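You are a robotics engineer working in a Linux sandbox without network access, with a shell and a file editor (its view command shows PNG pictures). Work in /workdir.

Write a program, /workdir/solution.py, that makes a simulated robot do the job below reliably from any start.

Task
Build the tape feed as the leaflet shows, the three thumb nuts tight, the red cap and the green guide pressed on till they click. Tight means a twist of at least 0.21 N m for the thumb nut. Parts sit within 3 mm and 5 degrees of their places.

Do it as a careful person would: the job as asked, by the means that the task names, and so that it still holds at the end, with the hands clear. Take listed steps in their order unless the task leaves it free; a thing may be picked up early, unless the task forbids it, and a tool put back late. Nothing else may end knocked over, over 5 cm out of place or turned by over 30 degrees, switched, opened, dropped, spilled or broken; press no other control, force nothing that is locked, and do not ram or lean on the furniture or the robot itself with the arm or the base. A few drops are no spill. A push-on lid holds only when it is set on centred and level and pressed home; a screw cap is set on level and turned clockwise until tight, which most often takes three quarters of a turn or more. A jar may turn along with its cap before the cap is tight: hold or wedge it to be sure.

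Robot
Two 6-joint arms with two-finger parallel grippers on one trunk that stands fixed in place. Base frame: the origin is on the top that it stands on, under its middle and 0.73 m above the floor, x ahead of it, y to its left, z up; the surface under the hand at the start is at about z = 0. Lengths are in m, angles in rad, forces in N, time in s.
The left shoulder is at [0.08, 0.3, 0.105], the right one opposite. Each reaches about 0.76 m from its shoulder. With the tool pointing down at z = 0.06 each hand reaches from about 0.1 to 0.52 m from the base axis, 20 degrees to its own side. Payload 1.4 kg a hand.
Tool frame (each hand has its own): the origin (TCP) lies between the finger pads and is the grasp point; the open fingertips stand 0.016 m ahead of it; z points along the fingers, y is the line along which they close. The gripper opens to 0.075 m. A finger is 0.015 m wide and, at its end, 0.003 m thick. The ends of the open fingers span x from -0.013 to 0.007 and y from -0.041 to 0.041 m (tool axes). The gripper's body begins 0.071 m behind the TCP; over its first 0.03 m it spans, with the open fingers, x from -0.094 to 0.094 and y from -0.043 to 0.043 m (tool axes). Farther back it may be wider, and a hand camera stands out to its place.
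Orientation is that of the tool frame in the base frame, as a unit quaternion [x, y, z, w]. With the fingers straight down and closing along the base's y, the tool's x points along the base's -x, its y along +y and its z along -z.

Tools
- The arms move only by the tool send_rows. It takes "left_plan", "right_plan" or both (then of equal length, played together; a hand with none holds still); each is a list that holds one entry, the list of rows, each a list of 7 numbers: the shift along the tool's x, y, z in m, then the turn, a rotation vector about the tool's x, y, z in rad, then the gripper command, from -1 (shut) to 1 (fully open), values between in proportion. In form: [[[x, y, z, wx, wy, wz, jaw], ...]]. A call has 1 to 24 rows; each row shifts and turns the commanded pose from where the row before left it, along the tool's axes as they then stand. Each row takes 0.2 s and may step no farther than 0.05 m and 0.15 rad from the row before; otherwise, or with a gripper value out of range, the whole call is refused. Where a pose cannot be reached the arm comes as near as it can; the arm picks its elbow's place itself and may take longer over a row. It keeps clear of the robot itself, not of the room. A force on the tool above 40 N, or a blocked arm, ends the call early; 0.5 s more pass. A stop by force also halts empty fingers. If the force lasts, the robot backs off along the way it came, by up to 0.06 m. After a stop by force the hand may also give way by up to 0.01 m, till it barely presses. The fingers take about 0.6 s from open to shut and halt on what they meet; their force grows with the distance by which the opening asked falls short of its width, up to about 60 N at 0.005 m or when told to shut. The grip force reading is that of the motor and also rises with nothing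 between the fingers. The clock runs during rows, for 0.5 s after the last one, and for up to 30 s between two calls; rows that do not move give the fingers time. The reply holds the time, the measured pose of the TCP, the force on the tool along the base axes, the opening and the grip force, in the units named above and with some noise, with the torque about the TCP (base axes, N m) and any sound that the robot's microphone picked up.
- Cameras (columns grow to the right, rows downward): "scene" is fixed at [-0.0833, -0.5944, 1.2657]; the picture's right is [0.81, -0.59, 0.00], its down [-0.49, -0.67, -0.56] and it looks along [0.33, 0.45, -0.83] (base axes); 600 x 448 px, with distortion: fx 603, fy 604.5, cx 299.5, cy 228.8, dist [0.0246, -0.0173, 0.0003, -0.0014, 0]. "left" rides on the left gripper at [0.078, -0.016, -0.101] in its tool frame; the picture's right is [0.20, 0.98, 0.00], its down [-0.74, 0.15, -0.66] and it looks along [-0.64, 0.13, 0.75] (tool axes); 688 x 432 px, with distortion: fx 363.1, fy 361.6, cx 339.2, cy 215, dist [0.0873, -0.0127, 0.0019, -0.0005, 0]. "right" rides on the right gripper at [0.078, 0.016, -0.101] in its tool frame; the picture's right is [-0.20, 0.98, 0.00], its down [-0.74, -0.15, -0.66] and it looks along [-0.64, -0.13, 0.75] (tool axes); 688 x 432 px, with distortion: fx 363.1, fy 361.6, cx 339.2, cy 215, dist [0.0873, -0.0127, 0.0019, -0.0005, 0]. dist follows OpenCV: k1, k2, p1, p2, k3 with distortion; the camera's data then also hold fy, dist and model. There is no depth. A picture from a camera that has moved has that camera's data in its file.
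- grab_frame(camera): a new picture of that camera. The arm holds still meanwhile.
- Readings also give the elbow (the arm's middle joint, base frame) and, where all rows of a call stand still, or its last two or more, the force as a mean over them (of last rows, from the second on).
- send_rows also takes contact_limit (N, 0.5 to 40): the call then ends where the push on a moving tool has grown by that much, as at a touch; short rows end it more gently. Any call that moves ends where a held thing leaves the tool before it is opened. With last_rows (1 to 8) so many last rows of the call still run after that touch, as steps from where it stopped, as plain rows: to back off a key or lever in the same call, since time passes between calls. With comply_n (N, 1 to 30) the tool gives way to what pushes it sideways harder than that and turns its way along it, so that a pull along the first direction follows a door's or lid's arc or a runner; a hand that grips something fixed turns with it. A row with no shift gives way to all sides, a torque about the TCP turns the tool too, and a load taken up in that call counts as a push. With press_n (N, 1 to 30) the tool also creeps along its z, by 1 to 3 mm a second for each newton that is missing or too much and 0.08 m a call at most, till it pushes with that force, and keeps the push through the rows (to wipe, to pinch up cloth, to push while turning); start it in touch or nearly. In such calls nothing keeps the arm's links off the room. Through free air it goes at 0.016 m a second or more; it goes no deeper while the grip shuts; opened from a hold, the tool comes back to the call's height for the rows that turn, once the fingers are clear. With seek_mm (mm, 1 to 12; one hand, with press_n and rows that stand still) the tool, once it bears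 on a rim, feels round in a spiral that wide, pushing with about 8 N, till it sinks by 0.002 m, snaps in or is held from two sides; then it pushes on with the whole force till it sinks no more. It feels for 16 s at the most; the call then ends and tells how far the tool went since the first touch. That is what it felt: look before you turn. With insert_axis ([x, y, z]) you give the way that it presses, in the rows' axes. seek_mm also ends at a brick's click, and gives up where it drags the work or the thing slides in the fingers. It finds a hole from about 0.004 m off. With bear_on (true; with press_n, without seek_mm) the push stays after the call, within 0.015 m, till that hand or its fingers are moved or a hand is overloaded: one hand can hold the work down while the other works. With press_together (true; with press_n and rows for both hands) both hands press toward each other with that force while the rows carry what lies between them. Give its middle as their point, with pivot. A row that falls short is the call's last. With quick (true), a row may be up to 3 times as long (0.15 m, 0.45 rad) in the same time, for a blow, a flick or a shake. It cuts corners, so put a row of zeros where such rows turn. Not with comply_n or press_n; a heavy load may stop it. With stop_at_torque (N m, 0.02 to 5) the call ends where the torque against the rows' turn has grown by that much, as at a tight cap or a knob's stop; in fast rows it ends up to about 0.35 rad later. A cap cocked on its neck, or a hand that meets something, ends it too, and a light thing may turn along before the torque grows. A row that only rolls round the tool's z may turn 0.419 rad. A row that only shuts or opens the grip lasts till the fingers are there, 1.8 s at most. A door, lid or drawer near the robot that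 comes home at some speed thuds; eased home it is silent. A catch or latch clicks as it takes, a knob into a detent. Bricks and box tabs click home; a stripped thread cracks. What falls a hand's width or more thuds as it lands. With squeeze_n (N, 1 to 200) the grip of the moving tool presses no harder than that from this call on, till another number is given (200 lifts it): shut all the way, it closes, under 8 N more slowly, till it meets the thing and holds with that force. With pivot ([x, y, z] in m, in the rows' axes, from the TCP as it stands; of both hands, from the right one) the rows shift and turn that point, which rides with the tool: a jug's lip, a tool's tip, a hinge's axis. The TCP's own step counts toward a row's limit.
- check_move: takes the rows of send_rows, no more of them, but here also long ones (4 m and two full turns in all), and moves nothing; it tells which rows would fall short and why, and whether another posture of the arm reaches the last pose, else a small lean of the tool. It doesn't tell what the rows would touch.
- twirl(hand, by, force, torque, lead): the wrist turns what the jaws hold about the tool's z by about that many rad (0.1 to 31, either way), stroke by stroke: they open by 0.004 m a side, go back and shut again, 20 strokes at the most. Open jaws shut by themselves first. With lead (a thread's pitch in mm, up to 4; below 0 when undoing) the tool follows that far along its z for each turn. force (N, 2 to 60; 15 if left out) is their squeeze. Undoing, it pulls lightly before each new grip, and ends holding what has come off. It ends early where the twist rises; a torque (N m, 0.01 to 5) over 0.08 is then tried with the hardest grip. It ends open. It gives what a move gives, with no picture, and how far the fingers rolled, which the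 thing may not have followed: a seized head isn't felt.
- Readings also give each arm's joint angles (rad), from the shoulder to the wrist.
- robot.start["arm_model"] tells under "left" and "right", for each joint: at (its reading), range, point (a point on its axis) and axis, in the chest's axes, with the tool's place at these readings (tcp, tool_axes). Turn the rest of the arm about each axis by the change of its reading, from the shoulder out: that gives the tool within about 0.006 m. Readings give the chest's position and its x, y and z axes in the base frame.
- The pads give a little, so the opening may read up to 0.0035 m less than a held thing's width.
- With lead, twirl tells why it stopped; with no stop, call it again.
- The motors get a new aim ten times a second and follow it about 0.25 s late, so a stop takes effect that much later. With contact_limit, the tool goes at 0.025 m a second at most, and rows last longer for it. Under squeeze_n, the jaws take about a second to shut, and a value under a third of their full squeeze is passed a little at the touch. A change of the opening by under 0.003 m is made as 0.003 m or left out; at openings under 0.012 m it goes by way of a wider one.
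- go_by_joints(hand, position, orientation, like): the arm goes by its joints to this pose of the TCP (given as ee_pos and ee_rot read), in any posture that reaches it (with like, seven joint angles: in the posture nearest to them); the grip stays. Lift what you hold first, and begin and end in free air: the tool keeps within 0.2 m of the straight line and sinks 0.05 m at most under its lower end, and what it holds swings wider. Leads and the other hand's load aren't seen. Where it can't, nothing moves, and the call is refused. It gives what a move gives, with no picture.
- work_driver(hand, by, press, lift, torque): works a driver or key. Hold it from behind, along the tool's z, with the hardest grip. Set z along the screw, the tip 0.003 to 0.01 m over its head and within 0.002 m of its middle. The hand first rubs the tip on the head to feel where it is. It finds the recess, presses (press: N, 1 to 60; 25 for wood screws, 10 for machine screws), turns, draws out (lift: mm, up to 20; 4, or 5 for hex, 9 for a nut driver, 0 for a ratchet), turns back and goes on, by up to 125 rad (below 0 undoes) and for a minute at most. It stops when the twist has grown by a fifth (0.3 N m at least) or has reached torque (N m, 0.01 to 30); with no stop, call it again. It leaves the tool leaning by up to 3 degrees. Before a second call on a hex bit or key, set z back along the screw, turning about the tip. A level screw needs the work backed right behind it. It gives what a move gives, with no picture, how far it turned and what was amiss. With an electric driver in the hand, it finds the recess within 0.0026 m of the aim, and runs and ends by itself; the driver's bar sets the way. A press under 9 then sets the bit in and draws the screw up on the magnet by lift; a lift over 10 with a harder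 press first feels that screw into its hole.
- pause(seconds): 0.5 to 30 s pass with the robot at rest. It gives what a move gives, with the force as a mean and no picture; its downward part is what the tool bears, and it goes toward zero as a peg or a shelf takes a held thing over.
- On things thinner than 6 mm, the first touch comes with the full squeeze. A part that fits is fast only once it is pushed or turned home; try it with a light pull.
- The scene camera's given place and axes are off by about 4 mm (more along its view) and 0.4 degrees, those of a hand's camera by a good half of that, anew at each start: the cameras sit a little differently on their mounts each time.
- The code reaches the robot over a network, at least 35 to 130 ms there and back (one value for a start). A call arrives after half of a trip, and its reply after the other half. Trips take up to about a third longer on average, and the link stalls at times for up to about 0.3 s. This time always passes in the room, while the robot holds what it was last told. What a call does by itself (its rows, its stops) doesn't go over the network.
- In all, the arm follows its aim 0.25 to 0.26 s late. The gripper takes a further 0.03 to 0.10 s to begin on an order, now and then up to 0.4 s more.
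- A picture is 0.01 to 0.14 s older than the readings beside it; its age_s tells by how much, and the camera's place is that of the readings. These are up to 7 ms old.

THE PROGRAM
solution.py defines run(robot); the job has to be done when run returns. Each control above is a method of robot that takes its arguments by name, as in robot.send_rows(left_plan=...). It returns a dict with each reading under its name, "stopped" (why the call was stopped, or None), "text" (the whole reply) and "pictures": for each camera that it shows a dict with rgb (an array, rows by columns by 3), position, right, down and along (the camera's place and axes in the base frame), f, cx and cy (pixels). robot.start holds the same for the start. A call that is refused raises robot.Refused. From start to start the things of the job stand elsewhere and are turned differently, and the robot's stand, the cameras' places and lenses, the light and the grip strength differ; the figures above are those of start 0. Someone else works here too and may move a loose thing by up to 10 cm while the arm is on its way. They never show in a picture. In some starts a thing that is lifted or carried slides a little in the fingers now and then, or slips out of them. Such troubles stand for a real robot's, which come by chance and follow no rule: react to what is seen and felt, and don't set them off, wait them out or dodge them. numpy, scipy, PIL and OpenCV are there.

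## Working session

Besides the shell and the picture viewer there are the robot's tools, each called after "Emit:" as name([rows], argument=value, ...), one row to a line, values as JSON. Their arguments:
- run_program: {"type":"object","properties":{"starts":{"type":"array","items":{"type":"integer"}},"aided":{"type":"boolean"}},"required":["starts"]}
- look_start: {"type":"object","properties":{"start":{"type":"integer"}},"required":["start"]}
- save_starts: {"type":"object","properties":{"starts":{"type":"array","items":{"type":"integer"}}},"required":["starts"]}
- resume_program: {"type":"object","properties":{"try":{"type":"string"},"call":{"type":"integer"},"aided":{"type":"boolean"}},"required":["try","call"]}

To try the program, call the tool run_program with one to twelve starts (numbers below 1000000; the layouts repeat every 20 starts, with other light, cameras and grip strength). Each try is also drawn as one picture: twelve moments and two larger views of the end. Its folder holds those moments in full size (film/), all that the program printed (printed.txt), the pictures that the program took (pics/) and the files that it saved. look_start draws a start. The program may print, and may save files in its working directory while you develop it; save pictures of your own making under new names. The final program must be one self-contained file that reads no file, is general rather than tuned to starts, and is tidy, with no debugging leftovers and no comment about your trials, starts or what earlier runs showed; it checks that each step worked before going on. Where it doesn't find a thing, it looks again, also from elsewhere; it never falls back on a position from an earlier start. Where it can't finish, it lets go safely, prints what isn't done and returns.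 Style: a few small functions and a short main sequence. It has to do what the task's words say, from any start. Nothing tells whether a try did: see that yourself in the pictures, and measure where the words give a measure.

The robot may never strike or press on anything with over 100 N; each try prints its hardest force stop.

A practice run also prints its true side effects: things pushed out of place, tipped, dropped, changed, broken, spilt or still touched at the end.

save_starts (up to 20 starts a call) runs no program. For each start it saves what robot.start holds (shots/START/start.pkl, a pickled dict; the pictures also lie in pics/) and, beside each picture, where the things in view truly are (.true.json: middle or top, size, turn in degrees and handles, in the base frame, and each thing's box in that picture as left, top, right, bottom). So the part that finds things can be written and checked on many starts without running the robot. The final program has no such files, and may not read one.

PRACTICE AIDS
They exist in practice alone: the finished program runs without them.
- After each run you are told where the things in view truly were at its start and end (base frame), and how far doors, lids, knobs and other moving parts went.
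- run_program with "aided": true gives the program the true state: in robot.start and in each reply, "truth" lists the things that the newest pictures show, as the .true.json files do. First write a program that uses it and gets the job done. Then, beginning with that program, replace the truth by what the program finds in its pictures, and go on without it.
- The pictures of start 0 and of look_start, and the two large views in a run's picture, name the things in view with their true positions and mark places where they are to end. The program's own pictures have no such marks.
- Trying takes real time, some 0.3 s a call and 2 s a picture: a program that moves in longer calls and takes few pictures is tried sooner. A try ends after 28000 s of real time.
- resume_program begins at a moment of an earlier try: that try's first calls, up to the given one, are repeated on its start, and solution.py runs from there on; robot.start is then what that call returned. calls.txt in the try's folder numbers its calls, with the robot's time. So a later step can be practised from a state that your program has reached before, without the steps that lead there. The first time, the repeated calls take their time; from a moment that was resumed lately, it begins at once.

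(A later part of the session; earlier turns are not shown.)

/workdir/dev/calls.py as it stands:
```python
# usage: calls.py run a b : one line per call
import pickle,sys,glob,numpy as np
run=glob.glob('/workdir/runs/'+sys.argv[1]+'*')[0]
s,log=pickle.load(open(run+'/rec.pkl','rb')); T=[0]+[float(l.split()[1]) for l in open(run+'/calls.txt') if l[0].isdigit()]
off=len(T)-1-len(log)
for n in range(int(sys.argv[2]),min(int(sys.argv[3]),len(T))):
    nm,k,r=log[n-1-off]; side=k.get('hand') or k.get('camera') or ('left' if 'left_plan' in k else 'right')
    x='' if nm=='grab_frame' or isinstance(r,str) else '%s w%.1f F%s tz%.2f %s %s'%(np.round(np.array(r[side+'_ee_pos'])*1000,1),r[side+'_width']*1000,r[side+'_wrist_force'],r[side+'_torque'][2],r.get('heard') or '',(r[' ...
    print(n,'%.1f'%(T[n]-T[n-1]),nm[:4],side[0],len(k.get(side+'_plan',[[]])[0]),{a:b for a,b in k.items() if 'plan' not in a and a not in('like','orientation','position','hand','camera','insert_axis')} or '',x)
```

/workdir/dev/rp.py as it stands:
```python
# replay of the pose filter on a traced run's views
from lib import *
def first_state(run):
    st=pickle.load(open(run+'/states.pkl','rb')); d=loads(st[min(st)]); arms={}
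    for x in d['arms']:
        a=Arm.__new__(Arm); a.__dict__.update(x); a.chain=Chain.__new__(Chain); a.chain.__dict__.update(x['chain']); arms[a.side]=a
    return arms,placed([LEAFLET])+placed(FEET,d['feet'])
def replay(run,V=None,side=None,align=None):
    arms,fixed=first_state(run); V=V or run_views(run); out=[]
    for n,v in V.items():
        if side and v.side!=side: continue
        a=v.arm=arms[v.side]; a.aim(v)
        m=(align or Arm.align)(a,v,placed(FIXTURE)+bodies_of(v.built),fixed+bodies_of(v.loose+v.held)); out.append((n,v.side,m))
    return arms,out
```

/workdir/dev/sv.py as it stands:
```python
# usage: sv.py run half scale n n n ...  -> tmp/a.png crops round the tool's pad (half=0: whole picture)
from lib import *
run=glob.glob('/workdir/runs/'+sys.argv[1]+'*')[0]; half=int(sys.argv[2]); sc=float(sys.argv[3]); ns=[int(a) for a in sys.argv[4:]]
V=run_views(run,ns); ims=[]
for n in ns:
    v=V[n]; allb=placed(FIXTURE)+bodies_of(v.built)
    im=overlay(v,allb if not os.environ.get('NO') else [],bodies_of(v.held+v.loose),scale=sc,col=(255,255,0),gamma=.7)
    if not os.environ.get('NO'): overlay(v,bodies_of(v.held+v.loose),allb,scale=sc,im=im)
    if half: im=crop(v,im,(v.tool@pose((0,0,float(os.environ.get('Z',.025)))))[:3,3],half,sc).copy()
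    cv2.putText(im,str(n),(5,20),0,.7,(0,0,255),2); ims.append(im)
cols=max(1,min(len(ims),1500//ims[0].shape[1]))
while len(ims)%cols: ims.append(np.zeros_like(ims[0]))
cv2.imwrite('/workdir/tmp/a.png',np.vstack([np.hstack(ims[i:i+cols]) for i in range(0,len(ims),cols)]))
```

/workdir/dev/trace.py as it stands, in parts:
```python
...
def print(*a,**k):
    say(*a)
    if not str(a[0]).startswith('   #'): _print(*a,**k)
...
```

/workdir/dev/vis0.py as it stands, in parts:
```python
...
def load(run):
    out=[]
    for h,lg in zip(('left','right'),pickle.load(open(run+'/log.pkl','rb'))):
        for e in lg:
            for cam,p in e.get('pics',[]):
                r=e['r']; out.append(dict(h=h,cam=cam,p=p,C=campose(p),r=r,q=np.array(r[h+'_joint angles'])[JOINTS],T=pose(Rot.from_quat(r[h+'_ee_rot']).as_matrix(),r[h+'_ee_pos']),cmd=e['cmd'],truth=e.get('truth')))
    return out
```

Emit:
run_program(starts=[60,61,72,73,75,76,77,79], aided=true)

```text
start 60: the program ran to its end; ended at 1309 s after 629 calls; force stops 1, the hardest at 40 N; side effects: none; picture: runs/026_start60/film.png
truly, at the start (base frame, m): brake ring middle [0.475, 0.297, 0.014], turned -73.0 degrees; reel platter middle [0.32, 0.415, 0.019], turned -90.0 degrees; small tape reel middle [0.362, 0.579, 0.019], turned -178.0 degrees; reel cover middle [0.465, 0.415, 0.024], turned -90.0 degrees; brass spacer middle [0.446, -0.04, 0.014], turned 127.0 degrees; guide roller middle [0.481, -0.354, 0.014], turned -169.0 degrees; brass spacer middle [0.488, 0.249, 0.014], turned -165.0 degrees; brass spacer middle [0.435, 0.115, 0.014], turned 95.0 degrees; guide roller middle [0.252, -0.081, 0.022], turned -139.0 degrees; pillar sleeve middle [0.224, -0.153, 0.007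], turned -90.0 degrees; pillar sleeve middle [0.473, -0.116, 0.034], turned -153.0 degrees; roller bridge middle [0.42, -0.17, 0.029], turned -90.0 degrees; thumb nut middle [0.445, 0.055, 0.016], turned 163.0 degrees; thumb nut middle [0.496, 0.103, 0.016], turned 152.0 degrees; thumb nut middle [0.484, 0.515, 0.016], turned -12.0 degrees; oil cap middle [0.325, -0.286, 0.017], turned 46.0 degrees
truly, at the end (base frame, m): reel platter middle [0.335, 0.253, 0.041], turned -91.0 degrees; small tape reel middle [0.334, 0.252, 0.044], turned 151.0 degrees; reel cover middle [0.335, 0.253, 0.056], turned -106.0 degrees; brass spacer middle [0.345, 0.062, 0.026], turned 173.0 degrees; guide roller middle [0.346, 0.062, 0.045], turned 56.0 degrees; brass spacer middle [0.324, 0.097, 0.026], turned 136.0 degrees; rubber roller middle [0.324, 0.097, 0.045], turned 109.0 degrees; brass spacer middle [0.345, 0.132, 0.026], turned 155.0 degrees; guide roller middle [0.346, 0.132, 0.045], turned -124.0 degrees; pillar sleeve middle [0.335, 0.027, 0.04], turned 97.0 degrees; pillar sleeve middle [0.335, 0.167, 0.04], turned 177.0 degrees; roller bridge middle [0.375, -0.633, 0.004], turned -11.0 degrees; thumb nut middle [0.163, 0.043, 0.007], turned 180.0 degrees; thumb nut middle [0.495, 0.103, 0.016], turned 153.0 degrees; thumb nut middle [0.484, 0.515, 0.016], turned -12.0 degrees; oil cap middle [0.325, -0.286, 0.017], turned 46.0 degrees
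Trying anew: stopped in row 6 (left hand): the held thing left the tool; the commanded pose is now the measured one.
Trying anew: the platter is not in the fingers.
Trying anew: there is no way to the platter.
Trying anew: stopped in row 3 (right hand): the force on the tool passed its limit at 40 N (the readings are from after the stop); the commanded pose is now the measured one.
Trying anew: stopped in row 5 (left hand): the held thing left the tool; the commanded pose is now the measured one.
Trying anew: the thumb nut is not in the fingers.
Trying anew: there is no way to the bridge.
Trying anew: there is no way to the bridge.
Trying anew: there is no way to the bridge.
Trying anew: there is no way to the bridge.
Trying anew: there is no way to the bridge.
Trying anew: there is no way to the bridge.
Trying anew: there is no way to the bridge.
Trying anew: there is no way to the bridge.
Not built in: bridge, thumb nut, thumb nut, thumb nut, green guide, red cap.

start 61: the program ran to its end; ended at 1411 s after 632 calls; force stops 0; side effects: none; picture: runs/026_start61/film.png
truly, at the start (base frame, m): brake ring middle [0.448, 0.3, 0.014], turned 87.0 degrees; reel platter middle [0.313, 0.409, 0.019], turned -166.0 degrees; small tape reel middle [0.375, 0.619, 0.018], turned 55.0 degrees; reel cover middle [0.465, 0.415, 0.024], turned -90.0 degrees; brass spacer middle [0.51, -0.04, 0.014], turned 155.0 degrees; guide roller middle [0.3, -0.223, 0.022], turned -7.0 degrees; brass spacer middle [0.487, 0.25, 0.014], turned -27.0 degrees; rubber roller middle [0.31, -0.082, 0.022], turned -19.0 degrees; brass spacer middle [0.462, -0.04, 0.014], turned 122.0 degrees; guide roller middle [0.269, -0.146, 0.022], turned 19.0 degrees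; pillar sleeve middle [0.495, -0.11, 0.034], turned -90.0 degrees; pillar sleeve middle [0.495, -0.17, 0.034], turned -90.0 degrees; roller bridge middle [0.42, -0.17, 0.029], turned -90.0 degrees; thumb nut middle [0.465, 0.03, 0.016], turned -90.0 degrees; thumb nut middle [0.506, 0.168, 0.016], turned -9.0 degrees; thumb nut middle [0.523, 0.52, 0.016], turned -159.0 degrees
truly, at the end (base frame, m): reel platter middle [0.334, 0.253, 0.04], turned 177.0 degrees; small tape reel middle [0.334, 0.252, 0.043], turned 38.0 degrees; reel cover middle [0.334, 0.253, 0.055], turned -121.0 degrees; guide roller middle [0.346, 0.062, 0.045], turned 7.0 degrees; rubber roller middle [0.324, 0.097, 0.045], turned 11.0 degrees; brass spacer middle [0.324, 0.097, 0.026], turned -89.0 degrees; pillar sleeve middle [0.335, 0.168, 0.04], turned -16.0 degrees; pillar sleeve middle [0.335, 0.027, 0.04], turned -105.0 degrees; roller bridge middle [0.334, 0.097, 0.063], turned -90.0 degrees; thumb nut middle [0.335, 0.167, 0.074], turned -116.0 degrees; thumb nut middle [0.335, 0.253, 0.077], turned -61.0 degrees; thumb nut middle [0.335, 0.027, 0.074], turned -111.0 degrees; oil cap middle [0.324, 0.097, 0.075], turned 178.0 degrees; tape guide middle [0.335, -0.007, 0.041], turned -89.0 degrees; tape feed base middle [0.335, 0.145, 0.044], turned -90.0 degrees
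Trying anew: the thumb nut is not home.
Trying anew: the red cap is not home.
The tape feed is built.

start 72: the program ran to its end; ended at 1594 s after 788 calls; force stops 0; side effects: none; picture: runs/026_start72/film.png
truly, at the start (base frame, m): reel platter middle [0.254, 0.356, 0.019], turned -96.0 degrees; small tape reel middle [0.395, 0.497, 0.019], turned -108.0 degrees; reel cover middle [0.415, 0.365, 0.024], turned -90.0 degrees; brass spacer middle [0.406, 0.026, 0.014], turned -27.0 degrees; guide roller middle [0.366, -0.349, 0.022], turned -29.0 degrees; brass spacer middle [0.434, -0.016, 0.014], turned 112.0 degrees; rubber roller middle [0.225, -0.222, 0.022], turned -100.0 degrees; brass spacer middle [0.423, 0.269, 0.014], turned 178.0 degrees; guide roller middle [0.281, -0.148, 0.022], turned 129.0 degrees; pillar sleeve middle [0.231, -0.171, 0.028], turned -149.0 degrees; pillar sleeve middle [0.457, -0.131, 0.034], turned 65.0 degrees; roller bridge middle [0.37, -0.22, 0.029], turned -90.0 degrees; thumb nut middle [0.39, -0.032, 0.016], turned -160.0 degrees; thumb nut middle [0.382, -0.092, 0.016], turned 64.0 degrees; thumb nut middle [0.207, 0.477, 0.016], turned 119.0 degrees; oil cap middle [0.442, -0.331, 0.017], turned -141.0 degrees
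truly, at the end (base frame, m): reel platter middle [0.284, 0.203, 0.04], turned -68.0 degrees; small tape reel middle [0.284, 0.202, 0.043], turned -143.0 degrees; reel cover middle [0.284, 0.203, 0.055], turned -90.0 degrees; guide roller middle [0.296, 0.082, 0.045], turned 32.0 degrees; brass spacer middle [0.295, 0.012, 0.026], turned -54.0 degrees; rubber roller middle [0.273, 0.047, 0.045], turned 35.0 degrees; brass spacer middle [0.295, 0.082, 0.026], turned -153.0 degrees; guide roller middle [0.296, 0.012, 0.045], turned -171.0 degrees; pillar sleeve middle [0.285, 0.116, 0.04], turned 140.0 degrees; roller bridge middle [0.284, 0.048, 0.063], turned -90.0 degrees; thumb nut middle [0.285, 0.117, 0.074], turned -172.0 degrees; thumb nut middle [0.285, -0.023, 0.074], turned 162.0 degrees; thumb nut middle [0.285, 0.203, 0.077], turned 32.0 degrees; tape guide middle [0.246, -0.278, 0.018], turned 65.0 degrees; tape feed base middle [0.285, 0.095, 0.044], turned -90.0 degrees; tape feed board middle [0.338, 0.095, 0.014], turned -90.0 degrees
Trying anew: the thumb nut is not home.
Trying anew: stopped in row 6 (left hand): the held thing left the tool; the commanded pose is now the measured one.
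Trying anew: the thumb nut is not in the fingers.
Trying anew: stopped in row 5 (left hand): the held thing left the tool; the commanded pose is now the measured one.
Trying anew: the thumb nut is not in the fingers.
Trying anew: the thumb nut is not home.
Trying anew: the thumb nut is not home.
Trying anew: the thumb nut is not home.
WALL LIMIT

start 73: the program ran to its end; ended at 1219 s after 522 calls; force stops 0; side effects: none; picture: runs/026_start73/film.png
truly, at the start (base frame, m): brake ring middle [0.454, 0.274, 0.014], turned -177.0 degrees; reel platter middle [0.32, 0.365, 0.019], turned -90.0 degrees; small tape reel middle [0.464, 0.502, 0.019], turned 79.0 degrees; reel cover middle [0.465, 0.365, 0.024], turned -90.0 degrees; brass spacer middle [0.482, -0.033, 0.014], turned 129.0 degrees; guide roller middle [0.287, -0.363, 0.022], turned 171.0 degrees; brass spacer middle [0.511, 0.183, 0.014], turned 165.0 degrees; rubber roller middle [0.238, -0.149, 0.018], turned 100.0 degrees; brass spacer middle [0.503, 0.05, 0.014], turned 28.0 degrees; guide roller middle [0.332, -0.234, 0.022], turned 35.0 degrees; pillar sleeve middle [0.258, -0.24, 0.028], turned 149.0 degrees; pillar sleeve middle [0.47, -0.182, 0.034], turned 116.0 degrees; roller bridge middle [0.42, -0.22, 0.029], turned -90.0 degrees; thumb nut middle [0.314, -0.12, 0.016], turned -16.0 degrees; thumb nut middle [0.489, 0.118, 0.016], turned 43.0 degrees; thumb nut middle [0.297, 0.56, 0.016], turned 126.0 degrees
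truly, at the end (base frame, m): reel platter middle [0.335, 0.203, 0.04], turned -115.0 degrees; small tape reel middle [0.334, 0.202, 0.043], turned 36.0 degrees; reel cover middle [0.335, 0.203, 0.055], turned -120.0 degrees; rubber roller middle [0.324, 0.047, 0.045], turned 37.0 degrees; guide roller middle [0.346, 0.083, 0.045], turned 154.0 degrees; roller bridge middle [0.335, 0.048, 0.063], turned -90.0 degrees; thumb nut middle [0.335, -0.023, 0.074], turned 167.0 degrees; thumb nut middle [0.335, 0.117, 0.074], turned 1.0 degrees; thumb nut middle [0.335, 0.203, 0.077], turned 25.0 degrees; oil cap middle [0.324, 0.047, 0.075], turned -109.0 degrees; tape guide middle [0.335, -0.057, 0.041], turned -91.0 degrees
Trying anew: the spacer does not lie as expected.
The tape feed is built.

start 75: the program ran to its end; ended at 1195 s after 524 calls; force stops 0; side effects: none; picture: runs/026_start75/film.png
truly, at the start (base frame, m): brake ring middle [0.465, 0.275, 0.014], turned -90.0 degrees; reel platter middle [0.253, 0.44, 0.019], turned 114.0 degrees; small tape reel middle [0.453, 0.555, 0.019], turned -176.0 degrees; reel cover middle [0.465, 0.415, 0.024], turned -90.0 degrees; brass spacer middle [0.444, 0.147, 0.014], turned -85.0 degrees; guide roller middle [0.458, -0.309, 0.022], turned -121.0 degrees; brass spacer middle [0.49, 0.143, 0.014], turned 86.0 degrees; rubber roller middle [0.26, -0.121, 0.022], turned -134.0 degrees; brass spacer middle [0.466, 0.228, 0.014], turned -70.0 degrees; guide roller middle [0.335, -0.165, 0.022], turned -90.0 degrees; pillar sleeve middle [0.353, -0.103, 0.028], turned -162.0 degrees; pillar sleeve middle [0.219, -0.169, 0.007], turned -84.0 degrees; roller bridge middle [0.42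, -0.17, 0.029], turned -90.0 degrees; thumb nut middle [0.445, 0.052, 0.016], turned 103.0 degrees; thumb nut middle [0.507, 0.182, 0.016], turned -11.0 degrees; oil cap middle [0.376, -0.3, 0.017], turned -37.0 degrees
truly, at the end (base frame, m): reel platter middle [0.335, 0.254, 0.04], turned 98.0 degrees; small tape reel middle [0.334, 0.253, 0.043], turned 166.0 degrees; reel cover middle [0.335, 0.254, 0.055], turned -91.0 degrees; brass spacer middle [0.324, 0.097, 0.026], turned -71.0 degrees; guide roller middle [0.345, 0.063, 0.045], turned -32.0 degrees; rubber roller middle [0.323, 0.098, 0.045], turned -134.0 degrees; guide roller middle [0.346, 0.132, 0.045], turned -106.0 degrees; pillar sleeve middle [0.335, 0.167, 0.04], turned -99.0 degrees; pillar sleeve middle [0.335, 0.027, 0.04], turned -129.0 degrees; roller bridge middle [0.334, 0.097, 0.063], turned -90.0 degrees; thumb nut middle [0.335, 0.167, 0.074], turned -77.0 degrees; thumb nut middle [0.335, 0.027, 0.074], turned 92.0 degrees; thumb nut middle [0.335, 0.253, 0.077], turned -164.0 degrees; oil cap middle [0.324, 0.097, 0.075], turned -39.0 degrees; tape guide middle [0.335, -0.007, 0.041], turned -90.0 degrees; tape feed base middle [0.335, 0.145, 0.044], turned -90.0 degrees
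Trying anew: the thumb nut does not lie as expected.
The tape feed is built.

start 76: the program ran to its end; ended at 1498 s after 656 calls; force stops 0; side effects: none; picture: runs/026_start76/film.png
truly, at the start (base frame, m): brake ring middle [0.458, 0.056, 0.014], turned 162.0 degrees; reel platter middle [0.29, 0.321, 0.019], turned -178.0 degrees; small tape reel middle [0.428, 0.45, 0.019], turned 83.0 degrees; reel cover middle [0.465, 0.315, 0.024], turned -90.0 degrees; brass spacer middle [0.507, 0.202, 0.014], turned -35.0 degrees; brass spacer middle [0.478, -0.031, 0.014], turned -51.0 degrees; rubber roller middle [0.237, -0.154, 0.018], turned 174.0 degrees; brass spacer middle [0.455, 0.239, 0.014], turned -64.0 degrees; guide roller middle [0.287, -0.216, 0.022], turned -159.0 degrees; pillar sleeve middle [0.464, -0.248, 0.034], turned 168.0 degrees; pillar sleeve middle [0.251, -0.276, 0.028], turned -173.0 degrees; roller bridge middle [0.42, -0.27, 0.029], turned -90.0 degrees; thumb nut middle [0.412, -0.166, 0.016], turned -103.0 degrees; thumb nut middle [0.472, -0.109, 0.016], turned 69.0 degrees; thumb nut middle [0.33, 0.463, 0.016], turned 66.0 degrees; oil cap middle [0.511, -0.184, 0.023], turned -45.0 degrees
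truly, at the end (base frame, m): reel platter middle [0.335, 0.153, 0.04], turned 149.0 degrees; small tape reel middle [0.334, 0.154, 0.043], turned 10.0 degrees; reel cover middle [0.335, 0.154, 0.055], turned -117.0 degrees; rubber roller middle [0.324, -0.003, 0.045], turned 116.0 degrees; guide roller middle [0.346, 0.032, 0.045], turned -70.0 degrees; pillar sleeve middle [0.334, 0.067, 0.04], turned -145.0 degrees; pillar sleeve middle [0.335, -0.072, 0.04], turned -42.0 degrees; roller bridge middle [0.335, -0.002, 0.063], turned -90.0 degrees; thumb nut middle [0.335, -0.073, 0.074], turned 83.0 degrees; thumb nut middle [0.335, 0.067, 0.074], turned 103.0 degrees; thumb nut middle [0.335, 0.153, 0.077], turned -45.0 degrees; oil cap middle [0.324, -0.003, 0.075], turned -15.0 degrees; tape guide middle [0.335, -0.107, 0.041], turned -90.0 degrees
Trying anew: stopped in row 4 (right hand): the held thing left the tool; the commanded pose is now the measured one.
Trying anew: the green guide is not in the fingers.
Trying anew: the green guide does not go on.
The tape feed is built.

start 77: the program ran to its end; ended at 1424 s after 600 calls; force stops 0; side effects: none; picture: runs/026_start77/film.png
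truly, at the start (base frame, m): brake ring middle [0.46, 0.264, 0.014], turned -136.0 degrees; reel platter middle [0.264, 0.418, 0.019], turned -40.0 degrees; small tape reel middle [0.468, 0.51, 0.019], turned -97.0 degrees; reel cover middle [0.465, 0.365, 0.024], turned -90.0 degrees; brass spacer middle [0.452, 0.136, 0.014], turned -36.0 degrees; guide roller middle [0.361, -0.27, 0.022], turned 56.0 degrees; brass spacer middle [0.509, 0.135, 0.014], turned 14.0 degrees; rubber roller middle [0.289, -0.141, 0.022], turned -17.0 degrees; brass spacer middle [0.489, 0.022, 0.014], turned 5.0 degrees; guide roller middle [0.351, -0.182, 0.022], turned 99.0 degrees; pillar sleeve middle [0.477, -0.13, 0.034], turned -12.0 degrees; pillar sleeve middle [0.235, -0.133, 0.019], turned -22.0 degrees; roller bridge middle [0.42, -0.22, 0.029], turned -90.0 degrees; thumb nut middle [0.369, -0.125, 0.016], turned -179.0 degrees; thumb nut middle [0.436, 0.03, 0.016], turned 111.0 degrees; thumb nut middle [0.379, 0.509, 0.016], turned 131.0 degrees
truly, at the end (base frame, m): reel platter middle [0.335, 0.203, 0.04], turned -116.0 degrees; small tape reel middle [0.334, 0.202, 0.043], turned -156.0 degrees; reel cover middle [0.335, 0.203, 0.055], turned -121.0 degrees; guide roller middle [0.346, 0.082, 0.045], turned 175.0 degrees; rubber roller middle [0.324, 0.047, 0.045], turned 44.0 degrees; roller bridge middle [0.335, 0.048, 0.063], turned -90.0 degrees; thumb nut middle [0.335, -0.023, 0.074], turned -60.0 degrees; thumb nut middle [0.335, 0.117, 0.074], turned 86.0 degrees; thumb nut middle [0.335, 0.203, 0.077], turned 23.0 degrees; oil cap middle [0.324, 0.047, 0.075], turned 54.0 degrees; tape guide middle [0.385, -0.33, 0.018], turned 143.0 degrees
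Trying anew: the spacer is not in the fingers.
Trying anew: there is no way to the green guide.
Trying anew: there is no way to the green guide.
Trying anew: there is no way to the green guide.
Trying anew: there is no way to the green guide.
Trying anew: there is no way to the green guide.
Trying anew: there is no way to the green guide.
Trying anew: there is no way to the green guide.
Trying anew: there is no way to the green guide.
Trying anew: there is no way to the green guide.
Trying anew: there is no way to the green guide.
Trying anew: there is no way to the green guide.
Trying anew: there is no way to the green guide.
Trying anew: there is no way to the green guide.
Trying anew: there is no way to the green guide.
Trying anew: there is no way to the green guide.
Trying anew: there is no way to the green guide.
Trying anew: there is no way to the green guide.
Not built in: green guide.

start 79: the program ran to its end; ended at 1443 s after 643 calls; force stops 0; side effects: none; picture: runs/026_start79/film.png
truly, at the start (base frame, m): brake ring middle [0.49, 0.296, 0.014], turned 60.0 degrees; reel platter middle [0.273, 0.432, 0.019], turned 86.0 degrees; small tape reel middle [0.358, 0.626, 0.017], turned -104.0 degrees; reel cover middle [0.465, 0.415, 0.024], turned -90.0 degrees; brass spacer middle [0.503, 0.178, 0.014], turned -162.0 degrees; guide roller middle [0.341, -0.281, 0.022], turned 23.0 degrees; brass spacer middle [0.511, 0.002, 0.014], turned 103.0 degrees; rubber roller middle [0.318, -0.113, 0.022], turned 136.0 degrees; brass spacer middle [0.454, -0.023, 0.014], turned -4.0 degrees; pillar sleeve middle [0.375, -0.117, 0.028], turned 38.0 degrees; pillar sleeve middle [0.375, -0.192, 0.028], turned -174.0 degrees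; roller bridge middle [0.42, -0.17, 0.029], turned -90.0 degrees; thumb nut middle [0.434, 0.046, 0.016], turned -26.0 degrees; thumb nut middle [0.47, -0.065, 0.016], turned 72.0 degrees; thumb nut middle [0.495, 0.541, 0.016], turned 176.0 degrees; oil cap middle [0.468, -0.262, 0.023], turned -74.0 degrees
truly, at the end (base frame, m): reel platter middle [0.335, 0.253, 0.04], turned 70.0 degrees; small tape reel middle [0.335, 0.253, 0.043], turned 93.0 degrees; reel cover middle [0.335, 0.253, 0.055], turned -89.0 degrees; guide roller middle [0.346, 0.062, 0.045], turned 112.0 degrees; rubber roller middle [0.323, 0.097, 0.045], turned 106.0 degrees; brass spacer middle [0.324, 0.097, 0.026], turned 162.0 degrees; guide roller middle [0.346, 0.132, 0.045], turned 174.0 degrees; pillar sleeve middle [0.335, 0.167, 0.04], turned 82.0 degrees; pillar sleeve middle [0.335, 0.027, 0.04], turned -142.0 degrees; roller bridge middle [0.335, 0.096, 0.063], turned -90.0 degrees; thumb nut middle [0.335, 0.253, 0.077], turned -48.0 degrees; thumb nut middle [0.335, 0.027, 0.074], turned 77.0 degrees; thumb nut middle [0.335, 0.167, 0.074], turned 164.0 degrees; oil cap middle [0.324, 0.097, 0.075], turned -60.0 degrees; tape guide middle [0.335, -0.007, 0.041], turned -89.0 degrees; tape feed base middle [0.335, 0.145, 0.044], turned -90.0 degrees
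Trying anew: the thumb nut is not home.
Trying anew: the thumb nut does not lie as expected.
Trying anew: the thumb nut does not lie as expected.
The tape feed is built.
```

```bash
cd /workdir; grep -n "^#\|Trying\|stopped" runs/026_start60/log.txt | cut -c1-175 | sed -n 5,40p
```

```text
61:#123 t253 wall344 platter cost 0.1 left at [-15. 270.] yaw 90 lean 0 lift 0.0 op 32 sl 0.55 | at [  0. 108.] yaw 90 lean 0 lift 0.0 op 23 sl 0.44  
66:   #130 send_rows {'stopped': 'stopped in row 6 (left hand): the held thing left the tool; the commanded pose is now the measured one'}
67:Trying anew: stopped in row 6 (left hand): the held thing left the tool; the commanded pose is now the measured one.
68:Trying anew: the platter is not in the fingers.
99:Trying anew: there is no way to the platter.
102:#186 t394 wall499 platter cost 0.5 left at [-18. 271.] yaw -45 lean 0 lift 0.0 op 32 sl 0.54 | at [  0. 108.] yaw -75 lean 0 lift 0.0 op 23 sl 0.46  
118:#212 t441 wall556 reel cost 0.3 left at [ 27. 434.] yaw -58 lean 7 lift 0.0 op 40 sl 0.31 | at [  0. 108.] yaw -90 lean 8 lift 0.0 op 31 sl 0.47  
137:#236 t484 wall609 cover cost 0.2 left at [131. 270.] yaw -89 lean 0 lift 0.0 op 42 sl 0.32 | at [  0. 108.] yaw -105 lean 0 lift 0.0 op 33 sl 0.38  
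151:#256 t519 wall648 rubber roller cost 0.9 right at [  29. -289.] yaw -90 lean 15 lift 0.0 op 46 sl 0.23 | at [-11. -48.] yaw -60 lean 15 lift 0.0 op 37 sl 0.17  
166:#281 t571 wall706 guide roller cost 0.6 left at [ -84. -227.] yaw -106 lean 8 lift 0.0 op 46 sl 0.37 | at [ 11. -13.] yaw -90 lean 8 lift 0.0 op 37 sl 0.44  
180:#303 t617 wall754 guide roller cost 3.7 right at [ 146. -500.] yaw -72 lean 33 lift 0.0 op 46 sl 0.33 | at [ 11. -83.] yaw 90 lean 60 lift 0.0 op 37 sl 0.75  
195:#327 t669 wall832 sleeve cost 1.2 right at [ 138. -263.] yaw 89 lean 30 lift 0.0 op 32 sl 0.50 | at [ 0. 22.] yaw 60 lean 30 lift 1.4 op 23 sl 0.54  
209:#347 t708 wall879 sleeve cost 2.7 right at [-112. -298.] yaw -0 lean 45 lift 2.8 op 32 sl 0.31 | at [   0. -118.] yaw 165 lean 45 lift 0.0 op 23 sl 0.38  
223:#366 t744 wall921 bridge cost 1.2 right at [  86. -317.] yaw 92 lean 15 lift 0.0 op 60 sl 0.71 | at [  0. -48.] yaw 90 lean 15 lift 0.0 op 51 sl 0.26  
230:   #377 send_rows {'stopped': 'stopped in row 3 (right hand): the force on the tool passed its limit at 40 N (the readings are from after the stop); the commanded pose is 
231:Trying anew: stopped in row 3 (right hand): the force on the tool passed its limit at 40 N (the readings are from after the stop); the commanded pose is now the measured o
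262:#439 t899 wall1156 thumb nut cost 3.5 left at [111. -90.] yaw -136 lean 0 lift 0.0 op 45 sl 0.27 | at [-130.  -20.] yaw -150 lean 0 lift 0.0 op 36 sl 0.47 SPARE 
301:#507 t1048 wall1401 thumb nut cost 3.4 left at [-130.  -20.] yaw -120 lean 0 lift 0.0 op 45 sl 0.61 | at [ -70. -200.] yaw -120 lean 0 lift 0.0 op 36 sl 0.32 SPARE 
341:#584 t1211 wall1642 thumb nut cost 3.5 left at [162. -41.] yaw -135 lean 7 lift 0.0 op 45 sl 0.24 | at [-130.  -20.] yaw -105 lean 7 lift 0.0 op 36 sl 0.54 SPARE 
346:   #592 send_rows {'stopped': 'stopped in row 5 (left hand): the held thing left the tool; the commanded pose is now the measured one'}
347:Trying anew: stopped in row 5 (left hand): the held thing left the tool; the commanded pose is now the measured one.
348:Trying anew: the thumb nut is not in the fingers.
349:#595 t1235 wall1677 thumb nut cost 3.7 right at [ -72. -202.] yaw -46 lean 0 lift 0.0 op 45 sl 0.49 | at [-130.  -20.] yaw -30 lean 0 lift 0.0 op 36 sl 0.35 SPARE 
358:#612 t1275 wall1726 thumb nut cost 3.5 right at [-130.  -20.] yaw -30 lean 0 lift 0.0 op 45 sl 0.35 | at [-170. -100.] yaw -30 lean 0 lift 0.0 op 36 sl 0.35 SPARE 
367:Trying anew: there is no way to the bridge.
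368:Trying anew: there is no way to the bridge.
369:Trying anew: there is no way to the bridge.
370:Trying anew: there is no way to the bridge.
371:Trying anew: there is no way to the bridge.
372:Trying anew: there is no way to the bridge.
373:Trying anew: there is no way to the bridge.
374:Trying anew: there is no way to the bridge.
```

```bash
cd /workdir; sed -n '223,240p' runs/026_start60/log.txt | cut -c1-150; cd dev; export OMP_NUM_THREADS=1; python3 calls.py 026_start60 366 392 | cut -c1-130; python3 sv.py 026_start60 0 1 369 $(sed -n '231,240p' ../runs/026_start60/log.txt | grep align | head -2 | sed 's/ *#\([0-9]*\).*/\1/') 133
```

```text
#366 t744 wall921 bridge cost 1.2 right at [  86. -317.] yaw 92 lean 15 lift 0.0 op 60 sl 0.71 | at [  0. -48.] yaw 90 lean 15 lift 0.0 op 51 sl 0.26 
  #369 align [ 0.2 -0.3  0.3  1.7  0.8  1. ] sup 0.76 len 471
  close: moved [-0.8  1.8  0.6] score 0.74 lift 0.0 op 60 est-true [ 0.3 -0.3 -0.9] tilt 4/0
     settle x1 [-0.8 -0.1  0.7] bias [ 0.3  1.3 -0.5 -1.4  0.3 -0.4]
  #372 gripped: w 43.9 hold-nominal [-0.   0.1 -0.1]
  #376 align [-0.1  0.1  0.1  0.5 -1.3  0.9] sup 0.93 len 817
     in hand [ 0.2 -0.1 -1.2] [-2.1  0.2  0.5] sup 0.83 est-true [-0.1  0.4 -0.3] tilt 3/5
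   #377 send_rows {'stopped': 'stopped in row 3 (right hand): the force on the tool passed its limit at 40 N (the readings are from after the stop); t
Trying anew: stopped in row 3 (right hand): the force on the tool passed its limit at 40 N (the readings are from after the stop); the commanded pose 
  #382 PEER [ -2.  -52.6   0. ] 0
  #385 align [ 0.  -0.9  0.2  3.4 -0.3  1.9] sup 0.20 len 2939
  #385 PEER [100.  -0.   0.] 0
  #391 align [ 0.2  0.4 -0.3 -0.5  0.2 -0.1] sup 0.65 len 3300
  #391 PEER [-130.   -0.    0.] 0
  #394 align [ 0.1 -0.2 -0.4  0.7 -0.7  0.6] sup 0.65 len 2927
  #394 PEER [ 100. -150.    0.] 0
  #397 align [ 0.4 -0.6 -0.1 -1.1  0.7  0.6] sup 0.73 len 296
  #397 PEER [-130. -150.    0.] 0
366 2.5 send r 8  [322.9  32.4 129.3] w23.8 F[0.5, -0.7, -0.1] tz0.03  
367 1.4 go_b r 0  [323.1  32.2 129.3] w23.8 F[-0.8, 0.3, -0.4] tz0.00  
368 4.8 send r 18  [ 414.4 -177.4   88.2] w59.8 F[1.5, 1.9, 0.4] tz0.00  
369 0.0 grab r 0  
370 2.7 send r 9  [ 416.5 -170.1   77. ] w59.8 F[-0.8, -0.3, -0.1] tz-0.01  
371 2.0 send r 7  [ 419.  -169.7   41.3] w59.8 F[0.0, 0.3, -0.5] tz-0.02  
372 1.7 send r 2 {'squeeze_n': 55} [ 419.4 -169.9   41.4] w43.9 F[-0.8, -0.1, -0.8] tz-0.04  
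373 1.7 send r 6  [ 416.6 -170.9   64.4] w43.9 F[0.8, 0.6, -2.7] tz-0.01  
374 0.8 go_b r 0  [ 415.5 -171.6   63.5] w43.9 F[1.6, 1.5, -0.8] tz-0.02  
375 3.8 send r 14  [331.3  98.6 117.3] w43.9 F[-2.4, -3.5, -2.3] tz0.01  
376 0.0 grab r 0  
377 1.2 send r 9  [330.5  97.6  95.1] w43.9 F[1.0, 1.2, -0.3] tz-0.02  stopped in row 3 (right hand): the force on the tool passed
378 0.8 go_b r 0  [330.9  97.3  95.1] w43.9 F[-0.2, 0.0, -1.0] tz0.00  
379 1.6 send r 5  [328.3  93.2 104.6] w43.9 F[-2.3, -3.1, -1.7] tz0.01  
380 1.5 send r 4  [328.6  92.8  98.2] w43.9 F[1.0, 2.0, 0.9] tz-0.02  
381 1.5 send r 4  [328.5  92.8  97.9] w50.7 F[-0.6, -0.5, 0.2] tz0.02  
382 2.4 send r 9  [327.7  91.3  60.6] w50.7 F[2.0, 4.0, 0.7] tz0.01  
383 1.1 go_b r 0  [327.7  91.2  61.3] w50.7 F[0.7, 0.0, 0.1] tz0.00  
384 3.4 send r 11  [321.7  49.4  80.7] w43.2 F[1.1, 2.7, 0.2] tz0.00  
385 0.1 grab r 0  
386 5.9 go_b r 0  [320.6  48.8  79.9] w43.2 F[-0.3, 0.6, -0.9] tz0.02  
387 6.2 send r 24  [ 388.6 -423.4  162.2] w42.8 F[2.8, -1.3, -0.8] tz-0.01  
388 3.0 send r 12  [ 277.  -559.9  179. ] w42.8 F[0.2, -1.9, -1.2] tz0.00  
389 0.7 go_b l 0  [279.3 557.6 184.8] w0.0 F[-1.3, 0.0, 0.8] tz0.01  
390 5.1 send l 20  [435.4 145.8  92.3] w0.0 F[-0.6, -0.3, 1.2] tz-0.02  
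391 0.1 grab l 0  Traceback (most recent call last):
  File "/workdir/dev/sv.py", line 6, in <module>
    v=V[n]; allb=placed(FIXTURE)+bodies_of(v.built)
      ~^^^
KeyError: 133
```

```bash
cd /workdir/dev; export OMP_NUM_THREADS=1; cat > t36.py <<'E'
from rp import *
run=glob.glob('/workdir/runs/'+sys.argv[1]+'*')[0]
start,log=pickle.load(open(run+'/rec.pkl','rb'))
for n in map(int,sys.argv[2:]):
    nm,kw,r=log[n-1]; s='right' if 'right_plan' in kw or kw.get('hand')=='right' else 'left'
    print(n,nm,r[s+'_joint angles'],[k for k in r if 'reach' in k or 'short' in k]); 
    if nm=='send_rows': print(np.array(kw[s+'_plan'][0])*1000)
E
python3 t36.py 026_start60 377 381 382; python3 sv.py 026_start60 0 1 376 385
```

```text
377 send_rows [0.963, 0.852, 0.0, 0.716, 1.353, 1.398, -0.595] []
[[   11.24     1.57    21.88     8.54    21.48    -3.85 -1000.  ]
 [  -14.73    -1.68   -17.92    49.59   -50.55    -8.03 -1000.  ]
 [   13.04     2.18    14.36   -41.47    42.46     6.63 -1000.  ]
 [  -10.05    -1.24   -12.02    33.51   -34.16    -5.42 -1000.  ]
 [    7.92     1.26     8.88   -25.42    26.02     4.06 -1000.  ]
 [   -4.87    -0.65    -5.72    16.09   -16.39    -2.61 -1000.  ]
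 [    1.65     0.24     1.89    -5.35     5.48     0.85 -1000.  ]
 [    0.       0.       0.       0.       0.       0.   -1000.  ]
 [    0.       0.       0.       0.       0.       0.   -1000.  ]]
381 send_rows [0.962, 0.925, 0.0, 0.567, 1.478, 1.398, -0.597] []
[[    2.02    -0.35     5.49    -7.39     7.66     2.53 -1000.  ]
 [    0.       0.       0.       0.       0.       0.   -1000.  ]
 [    0.       0.       0.       0.       0.       0.     360.  ]
 [    0.       0.       0.       0.       0.       0.     360.  ]]
382 send_rows [0.962, 1.009, 0.0, 0.565, 1.477, 1.398, -0.597] []
[[  2.81  -0.66  11.95 -15.31  22.54   4.74 360.  ]
 [  2.83  -0.65  11.97 -15.31  22.54   4.74 360.  ]
 [  3.83  -0.42  13.98 -17.36  25.53   5.39 360.  ]
 [  3.84  -0.42  13.98 -17.36  25.53   5.39 360.  ]
 [ -3.67   0.58 -15.73  19.62 -28.91  -6.07 360.  ]
 [ -1.92   0.24  -8.04  10.05 -14.78  -3.12 360.  ]
 [  0.     0.     0.     0.     0.     0.   360.  ]
 [  0.     0.     0.     0.     0.     0.   360.  ]
 [  0.9   -0.03   3.75  -4.68   6.93   1.41 360.  ]]
```

View /workdir/tmp/a.png

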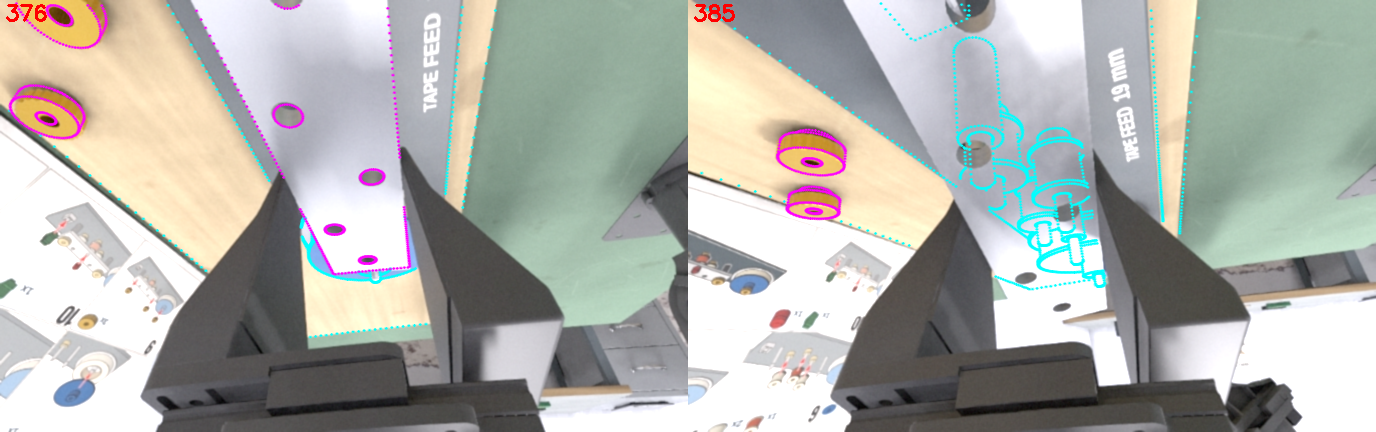

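```bash
cd /workdir; sed -n '61,72p;99,103p' runs/026_start60/log.txt | cut -c1-130; cd dev; export OMP_NUM_THREADS=1; python3 sv.py 026_start60 0 0.7 $(sed -n '68,76p;99,102p' ../runs/026_start60/log.txt | grep align | sed 's/ *#\([0-9]*\).*/\1/'); grep -n "^#\|Trying\|tight\|twist_home\|stopped" ../runs/026_start72/log.txt | cut -c1-200 | sed -n '14,70p'
```

```text
#123 t253 wall344 platter cost 0.1 left at [-15. 270.] yaw 90 lean 0 lift 0.0 op 32 sl 0.55 | at [  0. 108.] yaw 90 lean 0 lift 0.
  #126 align [-0.2 -0.3 -0.2  0.5 -1.6 -0.2] sup 0.93 len 108
  close: moved [-0.1  1.1  0.1] score 0.89 lift 0.0 op 32 est-true [-0.3  0.9 -1.1] tilt 0/0
     settle x1 [-0.7 -0.3  0.1] bias [-0.5  0.6 -0.5 -1.3 -1.4 -0.4]
  #129 gripped: w 15.0 hold-nominal [ 0.   0.4 -0.2]
   #130 send_rows {'stopped': 'stopped in row 6 (left hand): the held thing left the tool; the commanded pose is now the measured 
Trying anew: stopped in row 6 (left hand): the held thing left the tool; the commanded pose is now the measured one.
Trying anew: the platter is not in the fingers.
  #133 PEER [-15.3 270.6   0. ] 35
  #136 align [-0.5 -0.6 -0.1  1.5 -3.3 -1.2] sup 0.94 len 212
  #136 PEER [-130.  300.    0.] 35
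  #139 align [-0.5  0.5 -0.1 -1.  -1.4 -1.5] sup 1.00 len 114
Trying anew: there is no way to the platter.
  #181 PEER [-15.3 270.6   0. ] 20
  #186 align [-0.2 -0.1 -0.1 -0.8 -0.7  0.6] sup 1.00 len 200
#186 t394 wall499 platter cost 0.5 left at [-18. 271.] yaw -45 lean 0 lift 0.0 op 32 sl 0.54 | at [  0. 108.] yaw -75 lean 0 lift 
  #189 align [-0.5  0.1 -0.3 -0.7 -1.6  1.1] sup 0.65 len 996
193:#307 t602 wall762 thumb nut cost 0.2 left at [-78. 384.] yaw 119 lean 0 lift 0.0 op 45 sl 0.59 | at [  0. 108.] yaw 60 lean 0 lift 0.0 op 36 sl 0.33  
206:   #346 send_rows {'stopped': 'stopped in row 15 (left hand): the torque grew by the amount asked; the commanded pose is now the measured one'}
207:  #355 twist_home False [0.01, 0.04, 0.02, 0.07, 0.0, 0.04]
208:   #357 send_rows {'stopped': 'stopped in row 17 (left hand): the torque grew by the amount asked; the commanded pose is now the measured one'}
209:  #366 twist_home False [0.07, 0.07, 0.08, 0.05, 0.07, 0.05]
210:   #368 send_rows {'stopped': 'stopped in row 14 (left hand): the held thing left the tool; the commanded pose is now the measured one'}
213:Trying anew: the thumb nut is not home.
214:#373 t779 wall1122 thumb nut cost 0.5 left at [ 105. -125.] yaw -150 lean 0 lift 0.0 op 45 sl 0.27 | at [ 0. 22.] yaw -45 lean 0 lift 0.0 op 36 sl 0.32  
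219:   #380 send_rows {'stopped': 'stopped in row 6 (left hand): the held thing left the tool; the commanded pose is now the measured one'}
220:Trying anew: stopped in row 6 (left hand): the held thing left the tool; the commanded pose is now the measured one.
221:Trying anew: the thumb nut is not in the fingers.
224:#386 t806 wall1148 thumb nut cost 0.5 left at [  0. 108.] yaw 15 lean 0 lift 0.0 op 45 sl 0.33 | at [  0. 108.] yaw 15 lean 0 lift 0.0 op 45 sl 0.33  MOUNTED
229:  #396 twist_home True [0.25, 0.5]
230:  #396 tight True 0.5
233:#400 t832 wall1188 thumb nut cost 0.2 left at [ 104. -124.] yaw 61 lean 0 lift 0.0 op 45 sl 0.28 | at [ 0. 22.] yaw 60 lean 0 lift 0.0 op 36 sl 0.35  
238:   #408 send_rows {'stopped': 'stopped in row 5 (left hand): the held thing left the tool; the commanded pose is now the measured one'}
239:Trying anew: stopped in row 5 (left hand): the held thing left the tool; the commanded pose is now the measured one.
240:Trying anew: the thumb nut is not in the fingers.
243:#414 t859 wall1217 thumb nut cost 1.4 left at [ 103. -125.] yaw 31 lean 0 lift 0.0 op 45 sl 0.21 | at [ 0. 22.] yaw -15 lean 0 lift 0.0 op 36 sl 0.33  
254:   #436 send_rows {'stopped': 'stopped in row 5 (left hand): the torque grew by the amount asked; the commanded pose is now the measured one'}
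255:  #445 twist_home False [0.02, 0.03, 0.08, 0.04, 0.0, 0.01]
256:   #449 send_rows {'stopped': 'stopped in row 4 (left hand): the torque grew by the amount asked; the commanded pose is now the measured one'}
257:  #458 twist_home False [-0.04, 0.07, 0.07, 0.01, 0.01, 0.04]
258:   #460 send_rows {'stopped': 'stopped in row 5 (left hand): the torque grew by the amount asked; the commanded pose is now the measured one'}
259:  #469 twist_home False [0.01, 0.1, 0.06, 0.05, 0.06, 0.05]
260:   #477 send_rows {'stopped': 'stopped in row 5 (left hand): the torque grew by the amount asked; the commanded pose is now the measured one'}
261:  #486 twist_home False [0.09, 0.0, 0.04, 0.04, 0.0, 0.06]
262:   #488 send_rows {'stopped': 'stopped in row 6 (left hand): the torque grew by the amount asked; the commanded pose is now the measured one'}
263:  #497 twist_home False [0.07, 0.03, 0.01, 0.04, 0.07, 0.04]
264:   #499 send_rows {'stopped': 'stopped in row 5 (left hand): the torque grew by the amount asked; the commanded pose is now the measured one'}
265:  #508 twist_home False [0.05, 0.11, 0.07, 0.03, 0.03, 0.02]
266:  #508 tight False 0.02
269:Trying anew: the thumb nut is not home.
270:#512 t1061 wall1675 thumb nut cost 0.4 right at [  97. -188.] yaw -62 lean 0 lift 0.0 op 45 sl 0.47 | at [   0. -118.] yaw -45 lean 0 lift 0.0 op 36 sl 0.29  
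281:   #536 send_rows {'stopped': 'stopped in row 5 (right hand): the torque grew by the amount asked; the commanded pose is now the measured one'}
282:  #545 twist_home False [0.09, 0.03, 0.06, 0.07, 0.01, 0.05]
283:   #551 send_rows {'stopped': 'stopped in row 5 (right hand): the torque grew by the amount asked; the commanded pose is now the measured one'}
284:  #560 twist_home False [0.08, 0.01, 0.03, 0.02, 0.06, 0.01]
285:   #564 send_rows {'stopped': 'stopped in row 3 (right hand): the torque grew by the amount asked; the commanded pose is now the measured one'}
286:  #573 twist_home False [0.05, 0.09, 0.05, 0.06, 0.03, 0.09]
287:   #575 send_rows {'stopped': 'stopped in row 7 (right hand): the torque grew by the amount asked; the commanded pose is now the measured one'}
288:  #584 twist_home False [0.09, 0.05, 0.04, 0.04, 0.08, 0.03]
289:   #586 send_rows {'stopped': 'stopped in row 6 (right hand): the torque grew by the amount asked; the commanded pose is now the measured one'}
290:  #595 twist_home False [0.04, 0.04, 0.03, 0.07, 0.06, 0.05]
291:   #597 send_rows {'stopped': 'stopped in row 7 (right hand): the torque grew by the amount asked; the commanded pose is now the measured one'}
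292:  #606 twist_home False [0.1, 0.05, 0.05, 0.09, 0.06, 0.08]
293:   #608 send_rows {'stopped': 'stopped in row 9 (right hand): the torque grew by the amount asked; the commanded pose is now the measured one'}
294:  #617 twist_home False [0.02, 0.05, 0.08, 0.05, 0.05, 0.06]
295:  #617 tight False 0.06
301:Trying anew: the thumb nut is not home.
302:#624 t1279 wall2172 thumb nut cost 1.0 left at [-0. 22.] yaw -45 lean 8 lift 0.0 op 45 sl 0.46 | at [ 0. 22.] yaw -45 lean 8 lift 0.0 op 45 sl 0.46  MOUNTED
307:  #643 twist_home False [0.02, 0.02, 0.02, -0.03, -0.01, 0.07]
308:   #645 send_rows {'stopped': 'stopped in row 5 (left hand): the torque grew by the amount asked; the commanded pose is now the measured one'}
309:  #654 twist_home False [0.04, 0.06, 0.04, 0.06, 0.07, 0.08]
310:   #656 send_rows {'stopped': 'stopped in row 5 (left hand): the torque grew by the amount asked; the commanded pose is now the measured one'}
311:  #665 twist_home False [0.05, 0.07, 0.08, 0.04, 0.02, 0.03]
312:   #667 send_rows {'stopped': 'stopped in row 4 (left hand): the torque grew by the amount asked; the commanded pose is now the measured one'}
```

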